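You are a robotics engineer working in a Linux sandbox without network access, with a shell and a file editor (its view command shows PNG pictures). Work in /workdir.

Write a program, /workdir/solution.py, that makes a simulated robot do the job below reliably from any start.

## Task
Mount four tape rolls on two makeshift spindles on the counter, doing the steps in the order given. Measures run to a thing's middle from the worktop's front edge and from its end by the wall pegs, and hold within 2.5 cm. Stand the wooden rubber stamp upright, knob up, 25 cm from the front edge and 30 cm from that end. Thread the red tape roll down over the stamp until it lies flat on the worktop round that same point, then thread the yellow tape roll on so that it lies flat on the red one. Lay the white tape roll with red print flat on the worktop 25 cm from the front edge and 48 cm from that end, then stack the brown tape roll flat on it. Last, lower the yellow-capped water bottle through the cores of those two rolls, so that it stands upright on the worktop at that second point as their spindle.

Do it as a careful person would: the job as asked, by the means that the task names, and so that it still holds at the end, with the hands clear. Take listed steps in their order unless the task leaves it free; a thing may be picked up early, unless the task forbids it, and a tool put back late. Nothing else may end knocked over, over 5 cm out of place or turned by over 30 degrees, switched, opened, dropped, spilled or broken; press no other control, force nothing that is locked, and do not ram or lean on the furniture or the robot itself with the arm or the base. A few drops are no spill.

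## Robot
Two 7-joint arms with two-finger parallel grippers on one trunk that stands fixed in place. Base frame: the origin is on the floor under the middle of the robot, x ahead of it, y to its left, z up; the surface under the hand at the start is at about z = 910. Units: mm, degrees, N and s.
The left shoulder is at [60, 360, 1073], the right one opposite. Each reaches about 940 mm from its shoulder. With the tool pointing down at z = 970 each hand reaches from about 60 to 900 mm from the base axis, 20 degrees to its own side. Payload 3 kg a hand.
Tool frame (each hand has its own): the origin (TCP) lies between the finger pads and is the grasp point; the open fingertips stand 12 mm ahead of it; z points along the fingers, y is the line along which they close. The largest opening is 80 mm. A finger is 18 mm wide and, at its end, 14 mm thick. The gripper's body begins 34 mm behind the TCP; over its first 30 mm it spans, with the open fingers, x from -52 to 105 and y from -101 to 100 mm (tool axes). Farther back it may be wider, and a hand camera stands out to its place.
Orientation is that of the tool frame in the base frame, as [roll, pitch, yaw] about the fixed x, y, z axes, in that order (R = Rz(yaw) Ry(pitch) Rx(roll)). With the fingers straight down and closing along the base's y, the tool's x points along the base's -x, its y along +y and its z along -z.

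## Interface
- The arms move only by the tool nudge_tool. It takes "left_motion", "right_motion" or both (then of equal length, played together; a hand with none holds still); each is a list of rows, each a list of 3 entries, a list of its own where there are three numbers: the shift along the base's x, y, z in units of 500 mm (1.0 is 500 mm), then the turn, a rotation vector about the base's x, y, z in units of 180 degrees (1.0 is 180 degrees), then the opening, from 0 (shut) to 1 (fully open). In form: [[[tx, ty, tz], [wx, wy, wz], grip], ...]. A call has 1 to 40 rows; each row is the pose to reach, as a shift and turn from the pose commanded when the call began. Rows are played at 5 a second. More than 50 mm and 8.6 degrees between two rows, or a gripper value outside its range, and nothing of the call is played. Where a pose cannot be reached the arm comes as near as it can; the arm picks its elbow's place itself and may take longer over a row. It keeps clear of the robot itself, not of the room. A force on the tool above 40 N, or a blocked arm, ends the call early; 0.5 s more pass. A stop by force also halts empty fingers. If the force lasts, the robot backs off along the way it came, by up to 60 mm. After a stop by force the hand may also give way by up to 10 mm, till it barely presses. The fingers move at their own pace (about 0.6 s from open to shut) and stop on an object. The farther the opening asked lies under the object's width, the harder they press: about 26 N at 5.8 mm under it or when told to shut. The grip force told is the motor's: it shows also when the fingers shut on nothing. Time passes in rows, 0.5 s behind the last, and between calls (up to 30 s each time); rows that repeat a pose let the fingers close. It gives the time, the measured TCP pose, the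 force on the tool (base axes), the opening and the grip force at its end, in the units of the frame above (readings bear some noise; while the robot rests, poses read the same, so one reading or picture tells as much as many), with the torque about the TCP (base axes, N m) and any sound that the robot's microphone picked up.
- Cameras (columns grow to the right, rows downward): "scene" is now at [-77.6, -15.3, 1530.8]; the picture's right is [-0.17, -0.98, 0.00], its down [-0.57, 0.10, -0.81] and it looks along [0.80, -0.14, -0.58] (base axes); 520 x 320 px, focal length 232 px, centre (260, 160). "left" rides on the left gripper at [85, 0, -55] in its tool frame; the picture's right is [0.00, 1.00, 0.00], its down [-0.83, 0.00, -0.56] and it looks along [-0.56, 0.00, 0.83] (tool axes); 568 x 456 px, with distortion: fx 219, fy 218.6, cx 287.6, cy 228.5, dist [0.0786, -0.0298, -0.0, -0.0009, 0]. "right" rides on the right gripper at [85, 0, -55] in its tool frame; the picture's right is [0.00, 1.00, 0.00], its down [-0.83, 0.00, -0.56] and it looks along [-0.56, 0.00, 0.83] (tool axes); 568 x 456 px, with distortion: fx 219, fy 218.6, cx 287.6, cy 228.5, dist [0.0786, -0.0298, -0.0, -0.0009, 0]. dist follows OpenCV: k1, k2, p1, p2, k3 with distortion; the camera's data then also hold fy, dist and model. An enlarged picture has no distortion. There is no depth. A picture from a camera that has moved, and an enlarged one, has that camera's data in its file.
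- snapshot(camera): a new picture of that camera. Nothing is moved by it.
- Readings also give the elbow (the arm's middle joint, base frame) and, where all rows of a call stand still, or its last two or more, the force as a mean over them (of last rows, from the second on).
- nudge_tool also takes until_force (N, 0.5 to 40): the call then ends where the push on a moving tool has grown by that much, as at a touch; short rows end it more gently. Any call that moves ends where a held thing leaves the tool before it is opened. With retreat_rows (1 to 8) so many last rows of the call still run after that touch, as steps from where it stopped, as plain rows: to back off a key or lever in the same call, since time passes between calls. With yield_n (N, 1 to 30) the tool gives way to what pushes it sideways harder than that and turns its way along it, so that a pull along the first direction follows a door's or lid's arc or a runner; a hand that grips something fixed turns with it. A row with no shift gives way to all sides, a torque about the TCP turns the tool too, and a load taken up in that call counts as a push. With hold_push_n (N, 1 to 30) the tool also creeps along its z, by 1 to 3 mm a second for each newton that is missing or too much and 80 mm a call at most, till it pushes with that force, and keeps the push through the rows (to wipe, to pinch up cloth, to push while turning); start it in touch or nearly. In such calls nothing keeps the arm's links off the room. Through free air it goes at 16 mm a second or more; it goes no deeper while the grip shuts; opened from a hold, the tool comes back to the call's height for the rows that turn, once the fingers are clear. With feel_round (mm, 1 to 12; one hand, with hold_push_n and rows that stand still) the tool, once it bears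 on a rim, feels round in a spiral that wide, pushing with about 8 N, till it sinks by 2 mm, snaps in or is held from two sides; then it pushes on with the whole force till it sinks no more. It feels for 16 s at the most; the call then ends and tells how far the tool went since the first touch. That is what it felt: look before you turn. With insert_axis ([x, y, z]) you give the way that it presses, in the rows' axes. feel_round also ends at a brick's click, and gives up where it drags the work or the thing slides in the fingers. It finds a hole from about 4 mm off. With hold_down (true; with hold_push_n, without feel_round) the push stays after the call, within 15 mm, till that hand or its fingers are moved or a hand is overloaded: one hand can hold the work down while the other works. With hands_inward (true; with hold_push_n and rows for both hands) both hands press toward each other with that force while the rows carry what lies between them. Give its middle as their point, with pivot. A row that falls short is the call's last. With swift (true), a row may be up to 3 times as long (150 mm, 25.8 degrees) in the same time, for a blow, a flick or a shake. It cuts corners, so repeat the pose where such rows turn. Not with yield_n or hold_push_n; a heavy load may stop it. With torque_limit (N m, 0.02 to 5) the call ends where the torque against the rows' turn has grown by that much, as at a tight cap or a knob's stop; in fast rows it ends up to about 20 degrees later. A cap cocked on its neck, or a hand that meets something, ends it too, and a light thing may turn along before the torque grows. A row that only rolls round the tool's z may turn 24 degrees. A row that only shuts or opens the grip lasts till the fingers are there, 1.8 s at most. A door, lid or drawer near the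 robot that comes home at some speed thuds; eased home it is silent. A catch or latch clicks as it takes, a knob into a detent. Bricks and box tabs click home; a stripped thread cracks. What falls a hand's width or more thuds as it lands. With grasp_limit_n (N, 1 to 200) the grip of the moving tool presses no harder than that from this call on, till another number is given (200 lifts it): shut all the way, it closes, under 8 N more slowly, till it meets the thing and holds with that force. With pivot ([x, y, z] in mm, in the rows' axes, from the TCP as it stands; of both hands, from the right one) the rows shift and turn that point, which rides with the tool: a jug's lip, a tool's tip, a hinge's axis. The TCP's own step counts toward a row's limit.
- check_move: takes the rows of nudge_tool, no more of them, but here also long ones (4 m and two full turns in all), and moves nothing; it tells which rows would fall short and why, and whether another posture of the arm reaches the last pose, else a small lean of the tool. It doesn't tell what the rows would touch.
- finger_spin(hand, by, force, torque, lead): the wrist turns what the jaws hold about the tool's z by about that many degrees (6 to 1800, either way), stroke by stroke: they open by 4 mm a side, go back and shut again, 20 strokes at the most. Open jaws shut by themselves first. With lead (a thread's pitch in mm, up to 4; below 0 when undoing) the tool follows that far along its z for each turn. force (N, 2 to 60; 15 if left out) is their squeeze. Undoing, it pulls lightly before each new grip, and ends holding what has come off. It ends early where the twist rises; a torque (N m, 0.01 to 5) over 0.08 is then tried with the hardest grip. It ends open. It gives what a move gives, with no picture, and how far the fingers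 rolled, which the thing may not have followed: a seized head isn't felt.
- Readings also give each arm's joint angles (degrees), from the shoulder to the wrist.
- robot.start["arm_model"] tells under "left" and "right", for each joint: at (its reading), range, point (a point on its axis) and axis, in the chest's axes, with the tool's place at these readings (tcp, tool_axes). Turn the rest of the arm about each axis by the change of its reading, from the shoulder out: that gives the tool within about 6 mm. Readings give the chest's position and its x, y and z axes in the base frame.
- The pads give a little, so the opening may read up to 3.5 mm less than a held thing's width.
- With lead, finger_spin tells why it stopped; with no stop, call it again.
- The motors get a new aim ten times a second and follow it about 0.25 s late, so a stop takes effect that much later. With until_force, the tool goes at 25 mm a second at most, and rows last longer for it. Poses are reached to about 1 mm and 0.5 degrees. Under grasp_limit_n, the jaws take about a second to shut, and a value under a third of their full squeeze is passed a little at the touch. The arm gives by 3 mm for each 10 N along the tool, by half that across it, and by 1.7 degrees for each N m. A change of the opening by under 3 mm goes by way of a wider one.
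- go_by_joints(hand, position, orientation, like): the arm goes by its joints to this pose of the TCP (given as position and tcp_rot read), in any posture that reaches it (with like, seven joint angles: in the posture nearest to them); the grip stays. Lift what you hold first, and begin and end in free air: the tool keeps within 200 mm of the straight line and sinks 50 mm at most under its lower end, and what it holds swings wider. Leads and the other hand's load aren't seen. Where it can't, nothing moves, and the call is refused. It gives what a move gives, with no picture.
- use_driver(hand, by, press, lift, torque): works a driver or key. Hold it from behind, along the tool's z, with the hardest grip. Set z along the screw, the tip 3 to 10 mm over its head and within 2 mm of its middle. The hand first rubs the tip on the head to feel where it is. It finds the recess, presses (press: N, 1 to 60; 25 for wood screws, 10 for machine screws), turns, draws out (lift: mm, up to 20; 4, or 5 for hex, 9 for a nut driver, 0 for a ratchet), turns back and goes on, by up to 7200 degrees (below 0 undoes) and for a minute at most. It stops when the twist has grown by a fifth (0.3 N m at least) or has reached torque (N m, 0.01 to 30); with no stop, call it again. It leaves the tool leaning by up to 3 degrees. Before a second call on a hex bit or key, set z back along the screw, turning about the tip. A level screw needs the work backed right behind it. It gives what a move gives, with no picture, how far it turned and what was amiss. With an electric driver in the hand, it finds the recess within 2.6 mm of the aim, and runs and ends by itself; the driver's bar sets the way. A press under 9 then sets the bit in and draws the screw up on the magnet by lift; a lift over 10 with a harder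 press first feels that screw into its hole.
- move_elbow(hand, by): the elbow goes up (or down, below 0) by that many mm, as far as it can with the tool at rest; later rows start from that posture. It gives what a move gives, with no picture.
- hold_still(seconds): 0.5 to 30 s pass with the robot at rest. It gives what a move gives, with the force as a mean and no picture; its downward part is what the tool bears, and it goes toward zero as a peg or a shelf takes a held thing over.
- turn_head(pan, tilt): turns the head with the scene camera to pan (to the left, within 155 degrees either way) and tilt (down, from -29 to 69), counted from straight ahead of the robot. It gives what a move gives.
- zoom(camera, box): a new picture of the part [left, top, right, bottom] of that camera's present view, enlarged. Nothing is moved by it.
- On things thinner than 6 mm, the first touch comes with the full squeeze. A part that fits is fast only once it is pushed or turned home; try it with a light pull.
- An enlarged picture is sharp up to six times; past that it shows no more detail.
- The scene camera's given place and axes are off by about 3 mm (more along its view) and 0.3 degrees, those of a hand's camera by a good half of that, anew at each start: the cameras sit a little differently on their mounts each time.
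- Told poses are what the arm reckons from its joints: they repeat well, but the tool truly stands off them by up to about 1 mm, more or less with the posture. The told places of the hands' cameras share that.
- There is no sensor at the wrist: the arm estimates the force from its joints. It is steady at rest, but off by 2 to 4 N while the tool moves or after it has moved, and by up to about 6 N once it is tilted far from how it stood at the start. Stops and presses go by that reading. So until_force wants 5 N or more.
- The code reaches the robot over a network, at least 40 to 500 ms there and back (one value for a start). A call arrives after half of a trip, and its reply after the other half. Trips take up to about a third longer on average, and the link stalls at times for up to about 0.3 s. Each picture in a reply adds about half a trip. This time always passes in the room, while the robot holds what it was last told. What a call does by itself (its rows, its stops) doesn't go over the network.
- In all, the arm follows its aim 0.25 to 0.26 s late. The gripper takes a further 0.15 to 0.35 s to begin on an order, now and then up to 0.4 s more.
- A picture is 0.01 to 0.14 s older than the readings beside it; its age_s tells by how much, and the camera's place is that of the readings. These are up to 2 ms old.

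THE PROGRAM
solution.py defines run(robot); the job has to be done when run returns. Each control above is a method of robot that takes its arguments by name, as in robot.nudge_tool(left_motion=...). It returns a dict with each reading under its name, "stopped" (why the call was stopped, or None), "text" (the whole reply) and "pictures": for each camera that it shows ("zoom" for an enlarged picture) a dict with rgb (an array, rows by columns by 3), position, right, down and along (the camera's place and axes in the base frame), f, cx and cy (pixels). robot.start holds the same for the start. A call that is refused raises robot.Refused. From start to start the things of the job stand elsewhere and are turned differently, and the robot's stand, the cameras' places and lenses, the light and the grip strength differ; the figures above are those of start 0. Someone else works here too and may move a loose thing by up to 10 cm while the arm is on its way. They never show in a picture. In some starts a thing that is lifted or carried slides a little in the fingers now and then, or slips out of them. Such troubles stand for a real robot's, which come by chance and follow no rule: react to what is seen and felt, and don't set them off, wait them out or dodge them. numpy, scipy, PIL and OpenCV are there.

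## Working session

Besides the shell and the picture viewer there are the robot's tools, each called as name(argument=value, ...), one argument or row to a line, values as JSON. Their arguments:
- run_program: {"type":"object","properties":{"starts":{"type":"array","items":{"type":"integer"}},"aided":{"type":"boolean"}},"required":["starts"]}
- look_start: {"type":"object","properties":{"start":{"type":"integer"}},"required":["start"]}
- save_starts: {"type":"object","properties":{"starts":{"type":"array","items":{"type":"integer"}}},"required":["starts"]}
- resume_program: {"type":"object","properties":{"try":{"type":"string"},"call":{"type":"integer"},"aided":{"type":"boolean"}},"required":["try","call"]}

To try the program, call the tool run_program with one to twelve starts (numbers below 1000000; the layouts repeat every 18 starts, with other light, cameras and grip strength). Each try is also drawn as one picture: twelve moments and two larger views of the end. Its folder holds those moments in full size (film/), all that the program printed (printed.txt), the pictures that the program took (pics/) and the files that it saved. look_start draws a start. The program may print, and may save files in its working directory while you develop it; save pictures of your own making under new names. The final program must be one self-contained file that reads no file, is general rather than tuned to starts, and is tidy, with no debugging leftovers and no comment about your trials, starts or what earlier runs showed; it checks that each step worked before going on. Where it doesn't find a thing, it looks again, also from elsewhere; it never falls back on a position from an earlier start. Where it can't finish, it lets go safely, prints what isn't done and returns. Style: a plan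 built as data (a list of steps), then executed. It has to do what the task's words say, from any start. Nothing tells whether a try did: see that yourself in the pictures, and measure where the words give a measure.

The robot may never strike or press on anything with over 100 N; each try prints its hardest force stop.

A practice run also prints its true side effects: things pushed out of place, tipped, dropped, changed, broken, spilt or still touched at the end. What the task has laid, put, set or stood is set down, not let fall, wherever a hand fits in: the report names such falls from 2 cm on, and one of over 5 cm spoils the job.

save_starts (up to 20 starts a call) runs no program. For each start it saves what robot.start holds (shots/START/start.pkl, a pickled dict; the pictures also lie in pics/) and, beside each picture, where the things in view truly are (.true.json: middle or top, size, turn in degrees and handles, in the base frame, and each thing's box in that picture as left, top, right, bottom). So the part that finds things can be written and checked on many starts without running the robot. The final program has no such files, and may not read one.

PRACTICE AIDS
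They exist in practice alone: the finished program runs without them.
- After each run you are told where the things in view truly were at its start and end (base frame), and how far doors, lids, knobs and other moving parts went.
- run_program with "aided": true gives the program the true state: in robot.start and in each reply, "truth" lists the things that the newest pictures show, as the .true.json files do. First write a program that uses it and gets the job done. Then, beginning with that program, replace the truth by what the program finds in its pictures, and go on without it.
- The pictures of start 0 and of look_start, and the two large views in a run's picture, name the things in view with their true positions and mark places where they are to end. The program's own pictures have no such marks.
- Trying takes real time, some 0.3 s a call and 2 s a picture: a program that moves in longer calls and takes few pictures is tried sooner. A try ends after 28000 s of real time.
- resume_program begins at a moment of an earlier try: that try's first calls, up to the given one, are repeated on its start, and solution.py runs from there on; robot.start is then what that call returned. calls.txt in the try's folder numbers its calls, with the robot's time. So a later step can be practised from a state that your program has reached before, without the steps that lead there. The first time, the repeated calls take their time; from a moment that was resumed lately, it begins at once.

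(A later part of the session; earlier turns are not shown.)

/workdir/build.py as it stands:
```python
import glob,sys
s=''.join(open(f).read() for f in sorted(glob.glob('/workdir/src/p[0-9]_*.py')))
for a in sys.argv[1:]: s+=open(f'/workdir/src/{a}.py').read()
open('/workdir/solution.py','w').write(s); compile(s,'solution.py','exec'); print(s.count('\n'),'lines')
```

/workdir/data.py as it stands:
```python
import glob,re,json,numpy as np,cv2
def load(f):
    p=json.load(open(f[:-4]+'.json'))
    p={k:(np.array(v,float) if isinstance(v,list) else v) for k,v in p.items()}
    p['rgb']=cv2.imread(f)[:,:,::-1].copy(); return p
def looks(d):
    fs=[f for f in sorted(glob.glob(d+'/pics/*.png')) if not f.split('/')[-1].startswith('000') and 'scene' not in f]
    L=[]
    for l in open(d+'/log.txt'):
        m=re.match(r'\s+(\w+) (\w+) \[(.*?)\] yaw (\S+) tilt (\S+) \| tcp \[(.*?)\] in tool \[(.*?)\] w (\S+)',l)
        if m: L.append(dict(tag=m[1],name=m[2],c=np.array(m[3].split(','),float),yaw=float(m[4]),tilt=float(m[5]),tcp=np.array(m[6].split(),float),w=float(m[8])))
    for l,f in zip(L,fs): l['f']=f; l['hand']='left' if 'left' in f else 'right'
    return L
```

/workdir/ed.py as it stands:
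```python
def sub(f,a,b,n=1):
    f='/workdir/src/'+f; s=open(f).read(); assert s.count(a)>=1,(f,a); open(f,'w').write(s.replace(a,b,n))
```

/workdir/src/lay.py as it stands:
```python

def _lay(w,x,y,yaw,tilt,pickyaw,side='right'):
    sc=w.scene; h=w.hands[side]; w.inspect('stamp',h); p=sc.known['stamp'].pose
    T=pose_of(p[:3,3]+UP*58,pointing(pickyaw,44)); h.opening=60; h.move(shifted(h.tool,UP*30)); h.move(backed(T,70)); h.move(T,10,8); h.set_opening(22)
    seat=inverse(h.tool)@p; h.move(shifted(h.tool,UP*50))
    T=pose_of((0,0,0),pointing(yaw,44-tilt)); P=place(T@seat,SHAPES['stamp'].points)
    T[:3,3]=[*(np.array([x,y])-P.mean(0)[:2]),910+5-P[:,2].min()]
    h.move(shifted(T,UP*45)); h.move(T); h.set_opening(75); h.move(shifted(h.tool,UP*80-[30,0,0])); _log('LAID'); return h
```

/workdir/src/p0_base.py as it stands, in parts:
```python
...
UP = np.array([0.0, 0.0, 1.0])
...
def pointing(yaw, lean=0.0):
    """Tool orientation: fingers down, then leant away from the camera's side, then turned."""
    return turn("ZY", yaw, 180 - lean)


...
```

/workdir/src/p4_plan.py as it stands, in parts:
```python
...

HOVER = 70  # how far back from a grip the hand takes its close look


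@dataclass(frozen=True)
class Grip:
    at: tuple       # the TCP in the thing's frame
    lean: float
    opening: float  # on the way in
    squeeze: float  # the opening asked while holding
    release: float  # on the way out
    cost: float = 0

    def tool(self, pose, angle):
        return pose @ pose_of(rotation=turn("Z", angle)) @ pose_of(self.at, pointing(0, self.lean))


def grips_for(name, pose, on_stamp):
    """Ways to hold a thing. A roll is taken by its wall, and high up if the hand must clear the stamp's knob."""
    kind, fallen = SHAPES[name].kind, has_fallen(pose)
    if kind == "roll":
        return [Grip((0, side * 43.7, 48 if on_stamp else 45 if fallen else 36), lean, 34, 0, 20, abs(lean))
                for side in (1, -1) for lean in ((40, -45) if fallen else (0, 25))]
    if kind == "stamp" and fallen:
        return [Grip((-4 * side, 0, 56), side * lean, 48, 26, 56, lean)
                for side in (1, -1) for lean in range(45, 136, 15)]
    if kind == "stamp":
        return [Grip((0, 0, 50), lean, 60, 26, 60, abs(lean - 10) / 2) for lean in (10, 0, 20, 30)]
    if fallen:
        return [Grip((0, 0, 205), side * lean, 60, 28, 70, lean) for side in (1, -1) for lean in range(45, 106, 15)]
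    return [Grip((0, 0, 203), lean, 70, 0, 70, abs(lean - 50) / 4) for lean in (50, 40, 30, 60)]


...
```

run_program(
  starts=[2,4,5,6],
  aided=true,
)

```text
start 2: the program ran to its end; ended at 156 s after 78 calls; force stops 0; side effects: none; picture: runs/022_start2/film.png
truly, at the start (base frame, mm): rubber stamp middle [619.0, -4.0, 949.0], turned -180.0 degrees; service counter worktop top [788.0, -750.0, 910.0], turned -90.0 degrees; tape roll middle [590.0, 192.0, 935.0], turned 15.0 degrees; tape roll middle [740.0, 206.0, 935.0], turned -108.0 degrees; tape roll middle [625.0, -209.0, 935.0], turned -7.0 degrees; tape roll middle [780.0, -281.0, 935.0], turned 180.0 degrees; water bottle middle [853.0, -158.0, 1016.0], turned 48.0 degrees; lid middle [853.0, -158.0, 1120.0], turned 48.0 degrees; kitchen scale tare button middle [842.0, 11.0, 929.0], slid to -0.0 (shut 0.0, open 2.0); kitchen scale middle [928.0, 66.0, 919.0], turned -90.0 degrees; top left service counter drawer middle [725.0, 21.0, 778.0], slid to 0.0 (shut 0.0, open 475.0)
truly, at the end (base frame, mm): rubber stamp middle [727.0, 50.0, 949.0], turned -130.0 degrees; service counter worktop top [788.0, -750.0, 910.0], turned -90.0 degrees; tape roll middle [590.0, 192.0, 935.0], turned 15.0 degrees; tape roll middle [740.0, 206.0, 935.0], turned -108.0 degrees; tape roll middle [627.0, -206.0, 935.0], turned -7.0 degrees; tape roll middle [780.0, -281.0, 935.0], turned 180.0 degrees; water bottle middle [853.0, -158.0, 1016.0], turned 48.0 degrees; microfibre cloth middle [629.0, -702.0, 913.0], its own corners [[501.0, -561.0, 913.0], [488.0, -820.0, 913.0], [750.0, -837.0, 913.0], [763.0, -577.0, 913.0]], 100% lying open; lid middle [853.0, -158.0, 1120.0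], turned 48.0 degrees
truly, parts that move: kitchen scale tare button slides from 0 (shut) to 2 (open) mm: -0 at the start, -0 to -0 on the way, -0 at the end; top left service counter drawer slides from 0 (shut) to 475 (open) mm: 0 at the start, 0 to 0 on the way, 0 at the end; second socket switch turns from -7 (shut) to 7 (open) degrees: 7 at the start, 7 to 7 on the way, 7 at the end; second left service counter drawer slides from 0 (shut) to 475 (open) mm: 0 at the start, 0 to 0 on the way, 0 at the end
Trouble: the right arm fell short of its aim.
Not done: thread the red roll down over the stamp; thread the yellow roll on to the red one; lay the white roll on the second point; stack the brown roll on the white one; lower the bottle through both cores.

start 4: the program ran to its end; ended at 214 s after 109 calls; force stops 0; side effects: none; picture: runs/022_start4/film.png
truly, at the start (base frame, mm): rubber stamp middle [567.0, -78.0, 949.0], turned -180.0 degrees; service counter worktop top [788.0, -750.0, 910.0], turned -90.0 degrees; tape roll middle [637.0, 230.0, 935.0], turned -46.0 degrees; tape roll middle [786.0, 216.0, 935.0], turned 106.0 degrees; tape roll middle [658.0, -295.0, 935.0], turned -47.0 degrees; tape roll middle [827.0, -359.0, 935.0], turned -104.0 degrees; water bottle middle [863.0, -233.0, 1016.0], turned -96.0 degrees; lid middle [863.0, -233.0, 1120.0], turned -96.0 degrees
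truly, at the end (base frame, mm): rubber stamp middle [729.0, 49.0, 949.0], turned -29.0 degrees; service counter worktop top [788.0, -750.0, 910.0], turned -90.0 degrees; tape roll middle [637.0, 230.0, 935.0], turned -46.0 degrees; tape roll middle [786.0, 216.0, 935.0], turned 106.0 degrees; tape roll middle [658.0, -295.0, 935.0], turned -47.0 degrees; tape roll middle [827.0, -359.0, 935.0], turned -104.0 degrees; water bottle middle [863.0, -233.0, 1016.0], turned -96.0 degrees; lid middle [863.0, -233.0, 1120.0], turned -96.0 degrees; microfibre cloth middle [629.0, -702.0, 913.0], its own corners [[501.0, -561.0, 913.0], [488.0, -820.0, 913.0], [750.0, -837.0, 913.0], [763.0, -577.0, 913.0]], 100% lying open
truly, parts that move: kitchen scale tare button slides from 0 (shut) to 2 (open) mm: -0 at the start, -0 to -0 on the way, -0 at the end; second socket switch turns from -7 (shut) to 7 (open) degrees: 7 at the start, 7 to 7 on the way, 7 at the end; top left service counter drawer slides from 0 (shut) to 475 (open) mm: 0 at the start, 0 to 0 on the way, 0 at the end; second left service counter drawer slides from 0 (shut) to 475 (open) mm: 0 at the start, 0 to 0 on the way, 0 at the end
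Trouble: FAULT laid.
Trouble: no hand can get at the stamp.
Trouble: the stamp slipped from the fingers.
Not done: thread the red roll down over the stamp; thread the yellow roll on to the red one; lay the white roll on the second point; stack the brown roll on the white one; lower the bottle through both cores.

start 5: the program ran to its end; ended at 126 s after 70 calls; force stops 0; side effects: none; picture: runs/022_start5/film.png
truly, at the start (base frame, mm): rubber stamp middle [571.0, 20.0, 949.0], turned -180.0 degrees; service counter worktop top [788.0, -800.0, 910.0], turned -90.0 degrees; tape roll middle [607.0, 194.0, 935.0], turned -95.0 degrees; tape roll middle [787.0, 183.0, 935.0], turned 176.0 degrees; tape roll middle [610.0, -326.0, 935.0], turned -95.0 degrees; tape roll middle [773.0, -373.0, 935.0], turned -164.0 degrees; water bottle middle [834.0, -209.0, 1016.0], turned -170.0 degrees; lid middle [834.0, -209.0, 1120.0], turned -170.0 degrees
truly, at the end (base frame, mm): rubber stamp middle [731.0, 1.0, 949.0], turned 141.0 degrees; service counter worktop top [788.0, -800.0, 910.0], turned -90.0 degrees; tape roll middle [607.0, 194.0, 935.0], turned -95.0 degrees; tape roll middle [787.0, 183.0, 935.0], turned 176.0 degrees; tape roll middle [610.0, -326.0, 935.0], turned -95.0 degrees; tape roll middle [773.0, -373.0, 935.0], turned -164.0 degrees; water bottle middle [834.0, -209.0, 1016.0], turned -170.0 degrees; lid middle [834.0, -209.0, 1120.0], turned -170.0 degrees
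truly, parts that move: kitchen scale tare button slides from 0 (shut) to 2 (open) mm: -0 at the start, -0 to -0 on the way, -0 at the end; second socket switch turns from -7 (shut) to 7 (open) degrees: 7 at the start, 7 to 7 on the way, 7 at the end; socket switch turns from -7 (shut) to 7 (open) degrees: -7 at the start, -7 to -7 on the way, -7 at the end; top left service counter drawer slides from 0 (shut) to 475 (open) mm: 0 at the start, 0 to 0 on the way, 0 at the end; second left service counter drawer slides from 0 (shut) to 475 (open) mm: 0 at the start, 0 to 0 on the way, 0 at the end; third left service counter drawer slides from 0 (shut) to 475 (open) mm: 0 at the start, 0 to 0 on the way, 0 at the end
Trouble: FAULT laid.
Not done: thread the red roll down over the stamp; thread the yellow roll on to the red one; lay the white roll on the second point; stack the brown roll on the white one; lower the bottle through both cores.

start 6: the program ran to its end; ended at 208 s after 102 calls; force stops 0; side effects: none; picture: runs/022_start6/film.png
truly, at the start (base frame, mm): rubber stamp middle [524.0, -45.0, 949.0], turned 180.0 degrees; service counter worktop top [788.0, -700.0, 910.0], turned -90.0 degrees; tape roll middle [600.0, 181.0, 935.0], turned 180.0 degrees; tape roll middle [789.0, 231.0, 935.0], turned -23.0 degrees; tape roll middle [624.0, -237.0, 935.0], turned -155.0 degrees; tape roll middle [780.0, -307.0, 935.0], turned 180.0 degrees; water bottle middle [852.0, -191.0, 1016.0], turned -119.0 degrees; lid middle [852.0, -191.0, 1120.0], turned -119.0 degrees
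truly, at the end (base frame, mm): rubber stamp middle [730.0, 102.0, 949.0], turned -40.0 degrees; service counter worktop top [788.0, -700.0, 910.0], turned -90.0 degrees; tape roll middle [600.0, 181.0, 935.0], turned 180.0 degrees; tape roll middle [789.0, 231.0, 935.0], turned -23.0 degrees; tape roll middle [624.0, -237.0, 935.0], turned -155.0 degrees; tape roll middle [780.0, -307.0, 935.0], turned 180.0 degrees; water bottle middle [852.0, -191.0, 1016.0], turned -119.0 degrees; microfibre cloth middle [629.0, -652.0, 913.0], its own corners [[500.0, -511.0, 913.0], [487.0, -771.0, 913.0], [750.0, -787.0, 913.0], [763.0, -527.0, 913.0]], 100% lying open; lid middle [852.0, -191.0, 1120.0], turned -119.0 degrees
truly, parts that move: kitchen scale tare button slides from 0 (shut) to 2 (open) mm: -0 at the start, -0 to -0 on the way, -0 at the end; top left service counter drawer slides from 0 (shut) to 475 (open) mm: 0 at the start, 0 to 0 on the way, 0 at the end; second left service counter drawer slides from 0 (shut) to 475 (open) mm: 0 at the start, 0 to 0 on the way, 0 at the end
Trouble: FAULT laid.
Trouble: the stamp slipped from the fingers.
Not done: thread the red roll down over the stamp; thread the yellow roll on to the red one; lay the white roll on the second point; stack the brown roll on the white one; lower the bottle through both cores.
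```

```bash
cd /workdir; for s in 2 4 5 6; do echo == $s; awk '/LAID|PRINT/{f=1} f' runs/022_start$s/log.txt | grep -E " saw stamp|held|grip|PRINT|CRASH|STOP|Error|put_aside|MISSED" | sed 's/yaw.*rch//' | cut -c1-150; done
```

```text
== 2
 20   40.8 PRINT Trouble: the right arm fell short of its aim.
 33   63.4       MISSED stamp 0.0
 33   63.4       MISSED stamp 0.0
 33   63.4       saw stamp [ 543.3 -233.5  944. ] t108.0 sup 0.91 seen 1.00 err 1.6 ERR [ 1.   0.7 -0.1] truetilt 108
 33   63.4   grip stamp right (-4, 0, 56) 60 cost 128.8 cpu 0.0
 36   75.1       saw stamp [ 541.9 -233.2  944.1] t108.0 sup 0.99 seen 1.00 err 0.7 ERR [-0.   0.8  0. ] truetilt 108
 41   82.5       held stamp tcp in thing [-3.8  0.3 55. ] [ 541.1 -233.8  975.6] t107.3 sup 1.00 ERR [-0.8  0.   0. ] truetilt 108
 41   82.5  put_aside
 59  122.6       saw stamp [ 559.4 -329.   910. ] t0.0 sup 0.75 seen 1.00 err 1.8 ERR [-0.6  0.   0. ] truetilt 0
 59  122.6       saw stamp [ 559.6 -329.   910. ] t0.0 sup 0.97 seen 1.00 err 1.3 ERR [-0.4 -0.  -0. ] truetilt 0
 59  122.6   grip stamp right (0, 0, 50) 10 cost 17.1 cpu 0.4
 59  122.6   grip stamp right (0, 0, 50) 10 cost 17.1 cpu 0.4
 61  126.5       saw stamp [ 559.2 -329.5  910. ] t0.0 sup 0.96 seen 1.00 err 0.9 ERR [-0.8 -0.5  0. ] truetilt 0
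 66  134.2       held stamp tcp in thing [ 0.6 -0.2 50.1] [ 559.1 -329.3  941.8] t0.0 sup 0.85 ERR [ 0.1 -0.3 -0.2] truetilt 0
 69  141.5       held stamp tcp in thing [ 0.6 -0.2 50.1] [727.9  49.9 941.9] t0.2 sup 0.70 ERR [-0.  -0.2 -0.1] truetilt 0
 76  150.0       saw stamp [727.4  48.8 910. ] t0.0 sup 0.94 seen 1.00 err 0.9 ERR [ 0.4 -1.2 -0. ] truetilt 0
 78  156.4 PRINT Not done: thread the red roll down over the stamp; thread the yellow roll on to the red one; lay the white roll on the second point; 
== 4
 22   44.6 PRINT Trouble: FAULT laid.
 35   68.3       MISSED stamp 0.0
 35   68.3       MISSED stamp 0.0
 35   68.3       MISSED stamp 0.0
 35   68.3       MISSED stamp 0.0
 35   68.3       MISSED stamp 0.0
 35   68.3       saw stamp [630.9 -41.2 910. ] t0.0 sup 0.66 seen 1.00 err 2.0 ERR [-9.1 10.8 17. ] truetilt 108
 35   68.3   grip stamp right (0, 0, 50) 10 cost 22.2 cpu 0.5
 35   68.3   grip stamp right (0, 0, 50) 10 cost 22.2 cpu 0.5
 37   75.2       MISSED stamp 0.23148148148148148
 37   75.2       saw stamp [621.3 -19.  944.1] t108.0 sup 0.95 seen 1.00 err 0.9 ERR [0.3 1.2 0.1] truetilt 108
 37   75.2 PRINT Trouble: no hand can get at the stamp.
 50   98.0   grip stamp right (-4, 0, 56) 60 cost 132.7 cpu 0.1
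 52  105.1       saw stamp [621.3 -18.9 944. ] t108.0 sup 0.99 seen 1.00 err 0.7 ERR [ 0.2  1.2 -0. ] truetilt 108
 57  114.8 PRINT Trouble: the stamp slipped from the fingers.
 70  139.4       MISSED stamp 0.0
 70  139.4       MISSED stamp 0.0
 70  139.4       MISSED stamp 0.0
 70  139.4       saw stamp [585.3 -42.2 946.7] t101.3 sup 0.91 seen 1.00 err 1.8 ERR [-6.8 -2.  13.1] truetilt 89
 70  139.4   grip stamp right (-4, 0, 56) 45 cost 116.1 cpu 0.1
 72  148.7       MISSED stamp 0.3017241379310345
 72  148.7       saw stamp [597.5 -36.6 926.1] t90.0 sup 0.82 seen 1.00 err 0.8 ERR [ 0.6 -0.6  0.1] truetilt 89
 72  148.7   grip stamp right (-4, 0, 56) 45 cost 121.5 cpu 0.1
 74  151.3       saw stamp [597.5 -36.4 926.1] t90.0 sup 0.78 seen 1.00 err 0.7 ERR [ 0.6 -0.4  0.1] truetilt 89
 79  158.7       held stamp tcp in thing [-0.2  4.5 56.7] [597.3 -36.3 957.6] t90.0 sup 0.96 ERR [ 0.4 -0.3  0.6] truetilt 89
 79  158.7  put_aside
 83  170.3       held stamp tcp in thing [-2.   1.6 58.5] [548.3  11.1 941.3] t10.2 sup 0.71 ERR [-4.9 -3.9 -1.3] truetilt 1
 89  178.8       saw stamp [567.8  30.6 909.9] t0.0 sup 0.72 seen 1.00 err 3.8 ERR [-1.2 -1.5 -0.1] truetilt 0
 89  178.8   grip stamp left (0, 0, 50) 10 cost 20.5 cpu 0.5
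 89  178.8   grip stamp left (0, 0, 50) 10 cost 20.5 cpu 0.5
 93  189.6       saw stamp [568.8  32.1 909.9] t0.0 sup 0.98 seen 1.00 err 0.9 ERR [-0.2  0.1 -0.1] truetilt 0
 98  197.6       held stamp tcp in thing [-0.3 -0.7 49.4] [568.1  31.8 942.5] t0.1 sup 0.77 ERR [-0.9 -0.1 -0.5] truetilt 0
100  200.2       held stamp tcp in thing [-0.3 -0.7 49.4] [728.   48.7 941.3] t0.1 sup 0.81 ERR [-1.1 -0.3  0.3] truetilt 0
107  208.7       saw stamp [728.5  49.4 910. ] t0.0 sup 1.00 seen 1.00 err 0.9 ERR [-0.5  0.4  0. ] truetilt 0
109  214.3 PRINT Not done: thread the red roll down over the stamp; thread the yellow roll on to the red one; lay the white roll on the second point; 
== 5
 22   41.5 PRINT Trouble: FAULT laid.
 35   62.8       MISSED stamp 0.0
 35   62.8       MISSED stamp 0.0
 35   62.8       MISSED stamp 0.0
 35   62.8       MISSED stamp 0.0
 35   62.8       saw stamp [746.1 -29.3 925.9] t90.0 sup 1.00 seen 1.00 err 4.5 ERR [ 2.6 -3.  -0.1] truetilt 89
 35   62.8   grip stamp left (4, 0, 56) -60 cost 133.0 cpu 0.1
 37   69.5       saw stamp [744.5 -27.9 925.8] t90.0 sup 0.95 seen 1.00 err 1.6 ERR [ 1.2 -1.6 -0.1] truetilt 89
 42   76.5       held stamp tcp in thing [-0.4  3.2 56.6] [744.4 -28.7 958.6] t90.0 sup 0.73 ERR [ 1.1 -1.4  0.7] truetilt 89
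 42   76.5  put_aside
 44   82.5       held stamp tcp in thing [ 1.3  3.  54.9] [611.5 -56.6 943.4] t1.7 sup 1.00 ERR [ 1.5 -1.2 -0.6] truetilt 1
 50   90.0       saw stamp [608.6 -56.2 909.9] t0.0 sup 0.83 seen 1.00 err 0.7 ERR [ 0.6 -1.2 -0.1] truetilt 0
 50   90.0   grip stamp right (0, 0, 50) 10 cost 21.3 cpu 0.6
 50   90.0   grip stamp right (0, 0, 50) 10 cost 21.3 cpu 0.6
 54  102.9       saw stamp [607.5 -56.2 910. ] t0.0 sup 1.00 seen 1.00 err 0.9 ERR [-0.5 -1.2  0. ] truetilt 0
 59  109.8       held stamp tcp in thing [-0.6 -3.5 49. ] [606.5 -59.7 943. ] t1.0 sup 0.93 ERR [-2.2 -2.8  1. ] truetilt 0
 61  112.4       held stamp tcp in thing [-0.6 -3.5 49. ] [729.2  -1.5 942.4] t0.3 sup 0.93 ERR [-3.1 -2.5  1.4] truetilt 1
 68  120.5       saw stamp [730.6  -0.1 910.1] t0.0 sup 1.00 seen 1.00 err 0.8 ERR [-0.4 -1.1  0.1] truetilt 0
 70  126.2 PRINT Not done: thread the red roll down over the stamp; thread the yellow roll on to the red one; lay the white roll on the second point; 
== 6
 23   48.7 PRINT Trouble: FAULT laid.
 36   72.7       MISSED stamp 0.0
 36   72.7       MISSED stamp 0.0
 36   72.7       MISSED stamp 0.0
 36   72.7       MISSED stamp 0.0
 36   72.7       saw stamp [677.2  22.6 944. ] t108.0 sup 0.99 seen 1.00 err 1.7 ERR [ 2.8 -0.4 -0.1] truetilt 108
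 36   72.7   grip stamp right (-4, 0, 56) 105 cost 182.3 cpu 0.1
 38   81.1       saw stamp [672.6  24.1 944.2] t108.0 sup 0.89 seen 1.00 err 0.6 ERR [-1.8  1.1  0.2] truetilt 108
 43   89.1       held stamp tcp in thing [-3.8 -0.4 56.6] [672.1  24.1 976.5] t108.0 sup 0.00 ERR [-2.3  0.1 -0.5] truetilt 109
 43   89.1  put_aside
 60  124.1       MISSED stamp 0.0
 60  124.1       MISSED stamp 0.0
 60  124.1       MISSED stamp 0.0
 60  124.1       MISSED stamp 0.0
 60  124.1       saw stamp [547.4  26.2 944. ] t108.0 sup 0.88 seen 1.00 err 1.7 ERR [ 2.6 -1.  -0.1] truetilt 108
 60  124.1   grip stamp right (-4, 0, 56) 60 cost 129.8 cpu 0.1
 63  135.4       saw stamp [543.3  26.5 944. ] t108.0 sup 1.00 seen 1.00 err 0.6 ERR [-1.3 -0.2 -0.1] truetilt 108
 68  143.1       held stamp tcp in thing [-3.6 -0.2 55.5] [543.1  26.9 975.4] t107.9 sup 1.00 ERR [-1.5  0.2 -0.6] truetilt 108
 68  143.1  put_aside
 69  150.7    mv r 27 [ 559.7   45.2 1003. ]  159 w 25.8 gf 0.0 F [-0.4, -1.2, 0.7] g STOP stopped in row 27 (right hand): the held thing left the too
 70  152.5 PRINT Trouble: the stamp slipped from the fingers.
 83  176.5       MISSED stamp 0.0
 83  176.5       MISSED stamp 0.0
 83  176.5       MISSED stamp 0.0
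 83  176.5       MISSED stamp 0.0
 83  176.5       saw stamp [546.7  67.3 909.9] t0.0 sup 0.93 seen 1.00 err 1.5 ERR [ 0.7  0.3 -0.1] truetilt 0
 83  176.5   grip stamp left (0, 0, 50) 10 cost 19.3 cpu 0.4
 83  176.5   grip stamp left (0, 0, 50) 10 cost 19.3 cpu 0.4
 85  182.3       saw stamp [545.9  65.5 910. ] t0.0 sup 0.97 seen 1.00 err 0.9 ERR [-0.1 -1.5 -0. ] truetilt 0
 90  190.3       held stamp tcp in thing [ 0.6 -0.4 52.9] [546.4  64.5 939.7] t1.8 sup 0.87 ERR [ 0.4 -0.2 -1.3] truetilt 1
 93  194.3       held stamp tcp in thing [ 0.6 -0.4 52.9] [729.5 101.  941.4] t0.2 sup 0.85 ERR [ 0.7  0.  -1.6] truetilt 2
100  202.7       saw stamp [729.8 101.5 910. ] t0.0 sup 1.00 seen 1.00 err 0.8 ERR [-0.2 -0.5  0. ] truetilt 0
102  208.2 PRINT Not done: thread the red roll down over the stamp; thread the yellow roll on to the red one; lay the white roll on the second point; 
```

```bash
cd /workdir; awk '$1>=53 && $1<=58' runs/022_start4/log.txt | grep mv | cut -c1-170; echo; awk '$1>=64 && $1<=70' runs/022_start6/log.txt | grep mv | cut -c1-170;  awk '$1>=39 && $1<=48' runs/022_start6/log.txt | grep mv | cut -c1-170; cat rv.py | head -30
```

```text
 53  106.5    mv r 2 [ 670.6 -100.6  967.5] yaw -59 lean 48 q7 44/78 rch 94 w 48.1 gf 0.0 F [-0.9, -0.8, 0.0] g  
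 54  109.5    mv r 7 [648.7 -65.8 930.9] yaw -59 lean 48 q7 43/78 rch 112 w 48.1 gf 0.0 F [-1.2, -1.8, -1.5] g8  
 55  111.1    mv r 3 [648.8 -65.9 930.8] yaw -59 lean 48 q7 43/78 rch 112 w 30.2 gf 20.7 F [-1.2, -1.9, -1.6] g  
 56  113.2    mv r 4 [648.9 -66.  962.2] yaw -59 lean 48 q7 45/80 rch 111 w 25.4 gf 0.0 F [-0.4, -1.0, -0.7] g  
 57  114.8    mv r 3 [648.9 -66.  962.2] yaw -59 lean 48 q7 45/80 rch 111 w 55.6 gf 0.1 F [-0.8, -0.9, -0.5] g  
 58  116.7    mv r 6 [ 675.3 -110.7 1010.1] yaw -59 lean 48 q7 47/80 rch 88 w 55.6 gf 0.1 F [-1.3, -1.8, 0.2] g  

 64  136.7    mv r 2 [454.   60.4 967.5] yaw 159 lean 48 q7 -122/-97 rch 262 w 48.1 gf 0.1 F [0.1, -2.4, 0.9] g  
 65  139.7    mv r 7 [493.1  45.9 930.2] yaw 159 lean 48 q7 -124/-97 rch 255 w 48.1 gf 0.0 F [0.3, -1.9, -0.1] g8  
 66  141.6    mv r 3 [493.   46.  930.2] yaw 159 lean 48 q7 -124/-97 rch 255 w 30.1 gf 23.7 F [0.3, -2.0, 0.1] g  
 67  143.1    mv r 4 [492.8  46.4 961.7] yaw 159 lean 48 q7 -125/-100 rch 255 w 30.1 gf 23.2 F [0.8, -3.1, -1.1] g  
 69  150.7    mv r 27 [ 559.7   45.2 1003. ] yaw 120 lean 50 q7 -128/-89 rch 159 w 25.8 gf 0.0 F [-0.4, -1.2, 0.7] g STOP stopped in row 27 (right hand): the held thing l
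 70  152.5    mv r 3 [ 559.7   45.2 1003. ] yaw 120 lean 50 q7 -128/-89 rch 159 w 55.9 gf 0.0 F [-0.3, -1.2, 0.8] g  
 39   82.5    mv r 2 [621.3  48.1 985.4] yaw 154 lean 3 q7 -132/-118 rch 101 w 48.1 gf 0.1 F [0.0, -1.3, -0.1] g  
 40   85.5    mv r 7 [623.4  48.2 930.5] yaw 154 lean 3 q7 -134/-118 rch 106 w 48.1 gf 0.0 F [-0.5, -0.9, 1.0] g8  
 41   87.7    mv r 3 [623.3  48.3 930.4] yaw 154 lean 3 q7 -134/-118 rch 106 w 30.1 gf 22.8 F [-0.4, -1.0, 1.0] g  
 42   89.1    mv r 4 [622.8  48.3 962.7] yaw 154 lean 3 q7 -133/-118 rch 102 w 30.1 gf 22.7 F [-0.6, -1.5, 0.0] g  
 44   93.7    mv r 12 [ 548.3   24.9 1001.8] yaw 160 lean 50 q7 -147/-117 rch 63 w 30.1 gf 23.5 F [-0.6, -1.5, 0.1] g  
 45   95.8    mv r 6 [548.   25.1 970.5] yaw 160 lean 50 q7 -149/-119 rch 68 w 30.1 gf 22.8 F [-1.4, -1.8, 3.0] g6  
 46   97.4    mv r 3 [548.   25.1 969.4] yaw 160 lean 50 q7 -150/-119 rch 68 w 56.1 gf 0.1 F [-0.8, -1.4, 1.3] g  
 47   99.3    mv r 6 [ 598.2    5.5 1014.3] yaw 160 lean 50 q7 -145/-119 rch 24 w 56.1 gf 0.0 F [-0.6, -1.8, 1.5] g  
 48  105.8    mv r 29 [ 514.4 -359.3 1174.1] yaw 52 lean 7 q7 -85/-51 rch 251 w 56.1 gf 0.2 F [-2.0, -2.4, 0.2] g  
from lib import *
import data
def views(d):
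    D=pickle.load(open(d+'/views.pkl','rb')); return D
def getview(d,n):
    V=views(d)['views']; i=[v['n'] for v in V].index(n); r=V[i]
    fs=[f for f in sorted(glob.glob(d+'/pics/*.png'),key=lambda f:int(f.split('/')[-1].split('_')[0])) if '/000_' not in f]
    f=fs[i+len(fs)-len(V)] if len(fs)>=len(V) else fs[i]
    v=View(data.load(f),r['white'],r['shift']); v.clear=np.unpackbits(r['clear'])[:v.clear.size].reshape(v.clear.shape); return v,r
def cmap(d):
    D=views(d); im=np.zeros((850,1350,3),np.uint8)
    for p in D['clutter'][np.argsort(D['clutter'][:,2])]:
        u,w=int(600-p[1]),int(1200-p[0]); cv2.rectangle(im,(u-6,w-6),(u+6,w+6),cv2.applyColorMap(np.uint8([[(p[2]-910)*1.5]]),cv2.COLORMAP_JET)[0,0].tolist(),-1)
    for n,p in D['views'][5]['poses'].items(): cv2.circle(im,(int(600-p[1,3]),int(1200-p[0,3])),int(SHAPES[n].radius),(255,255,255),2)
    return cv2.resize(im,None,fx=.5,fy=.5,interpolation=cv2.INTER_AREA)
if __name__=='__main__':
    d=sys.argv[1]; ims=[]
    for n in map(int,sys.argv[2:]):
        v,r=getview(d,n); im=draw(v,list(r['poses'].items()),1); im[v.clear==0]=(im[v.clear==0]*.75).astype(np.uint8); cv2.putText(im,str(n),(5,20),0,.6,(0,255,255),2); ims.append(im)
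    grid(ims,min(3,len(ims)))
```

```bash
cd /workdir; python3 - <<'E'
from ed import sub
sub('p4_plan.py','''        return [Grip((-4 * side, 0, 56), side * lean, 48, 26, 56, lean)
                for side in (1, -1) for lean in range(45, 136, 15)]
''','''        return [Grip(KNOB - 3.5 * pointing(0, lean)[:, 2], lean, 48, 27.3, 56, abs(lean)) for lean in FROM_ABOVE]
''')
sub('p4_plan.py','''        return [Grip((0, 0, 205), side * lean, 60, 28, 70, lean) for side in (1, -1) for lean in range(45, 106, 15)]
''','''        return [Grip(UP * 205, lean, 60, 28, 70, abs(lean)) for lean in FROM_ABOVE]
''')
sub('p4_plan.py','''HOVER = 70  # how far back from a grip the hand takes its close look
''','''HOVER = 70  # how far back from a grip the hand takes its close look
KNOB = UP * 60.5  # the middle of the stamp's knob
FROM_ABOVE = [side * lean for side in (1, -1) for lean in range(45, 136, 15)]  # leans toward a lying thing's axis
''')
sub('p4_plan.py','''    at: tuple       # the TCP in the thing's frame
    lean: float
''','''    at: tuple       # the TCP in the thing's frame
    lean: float     # of the fingers against the thing's axis
''')
E
python3 mkfault.py 2=lay:745:50:20:52:75:right,until:red 4=lay:620:-20:-60:68:0:right,until:red 6=lay:650:20:150:60:10:right,until:red 5=drop:brown:0.7:70:0,until:bottle 7=drop:white:0.3:25:55,fool:bottle:-70:-60 3=drop:bottle:0.3:114:0 8=fool2:brown:white:35:-30,fool2:yellow:red:25:20; python3 build.py dev fault
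```

```text
1529 lines
```

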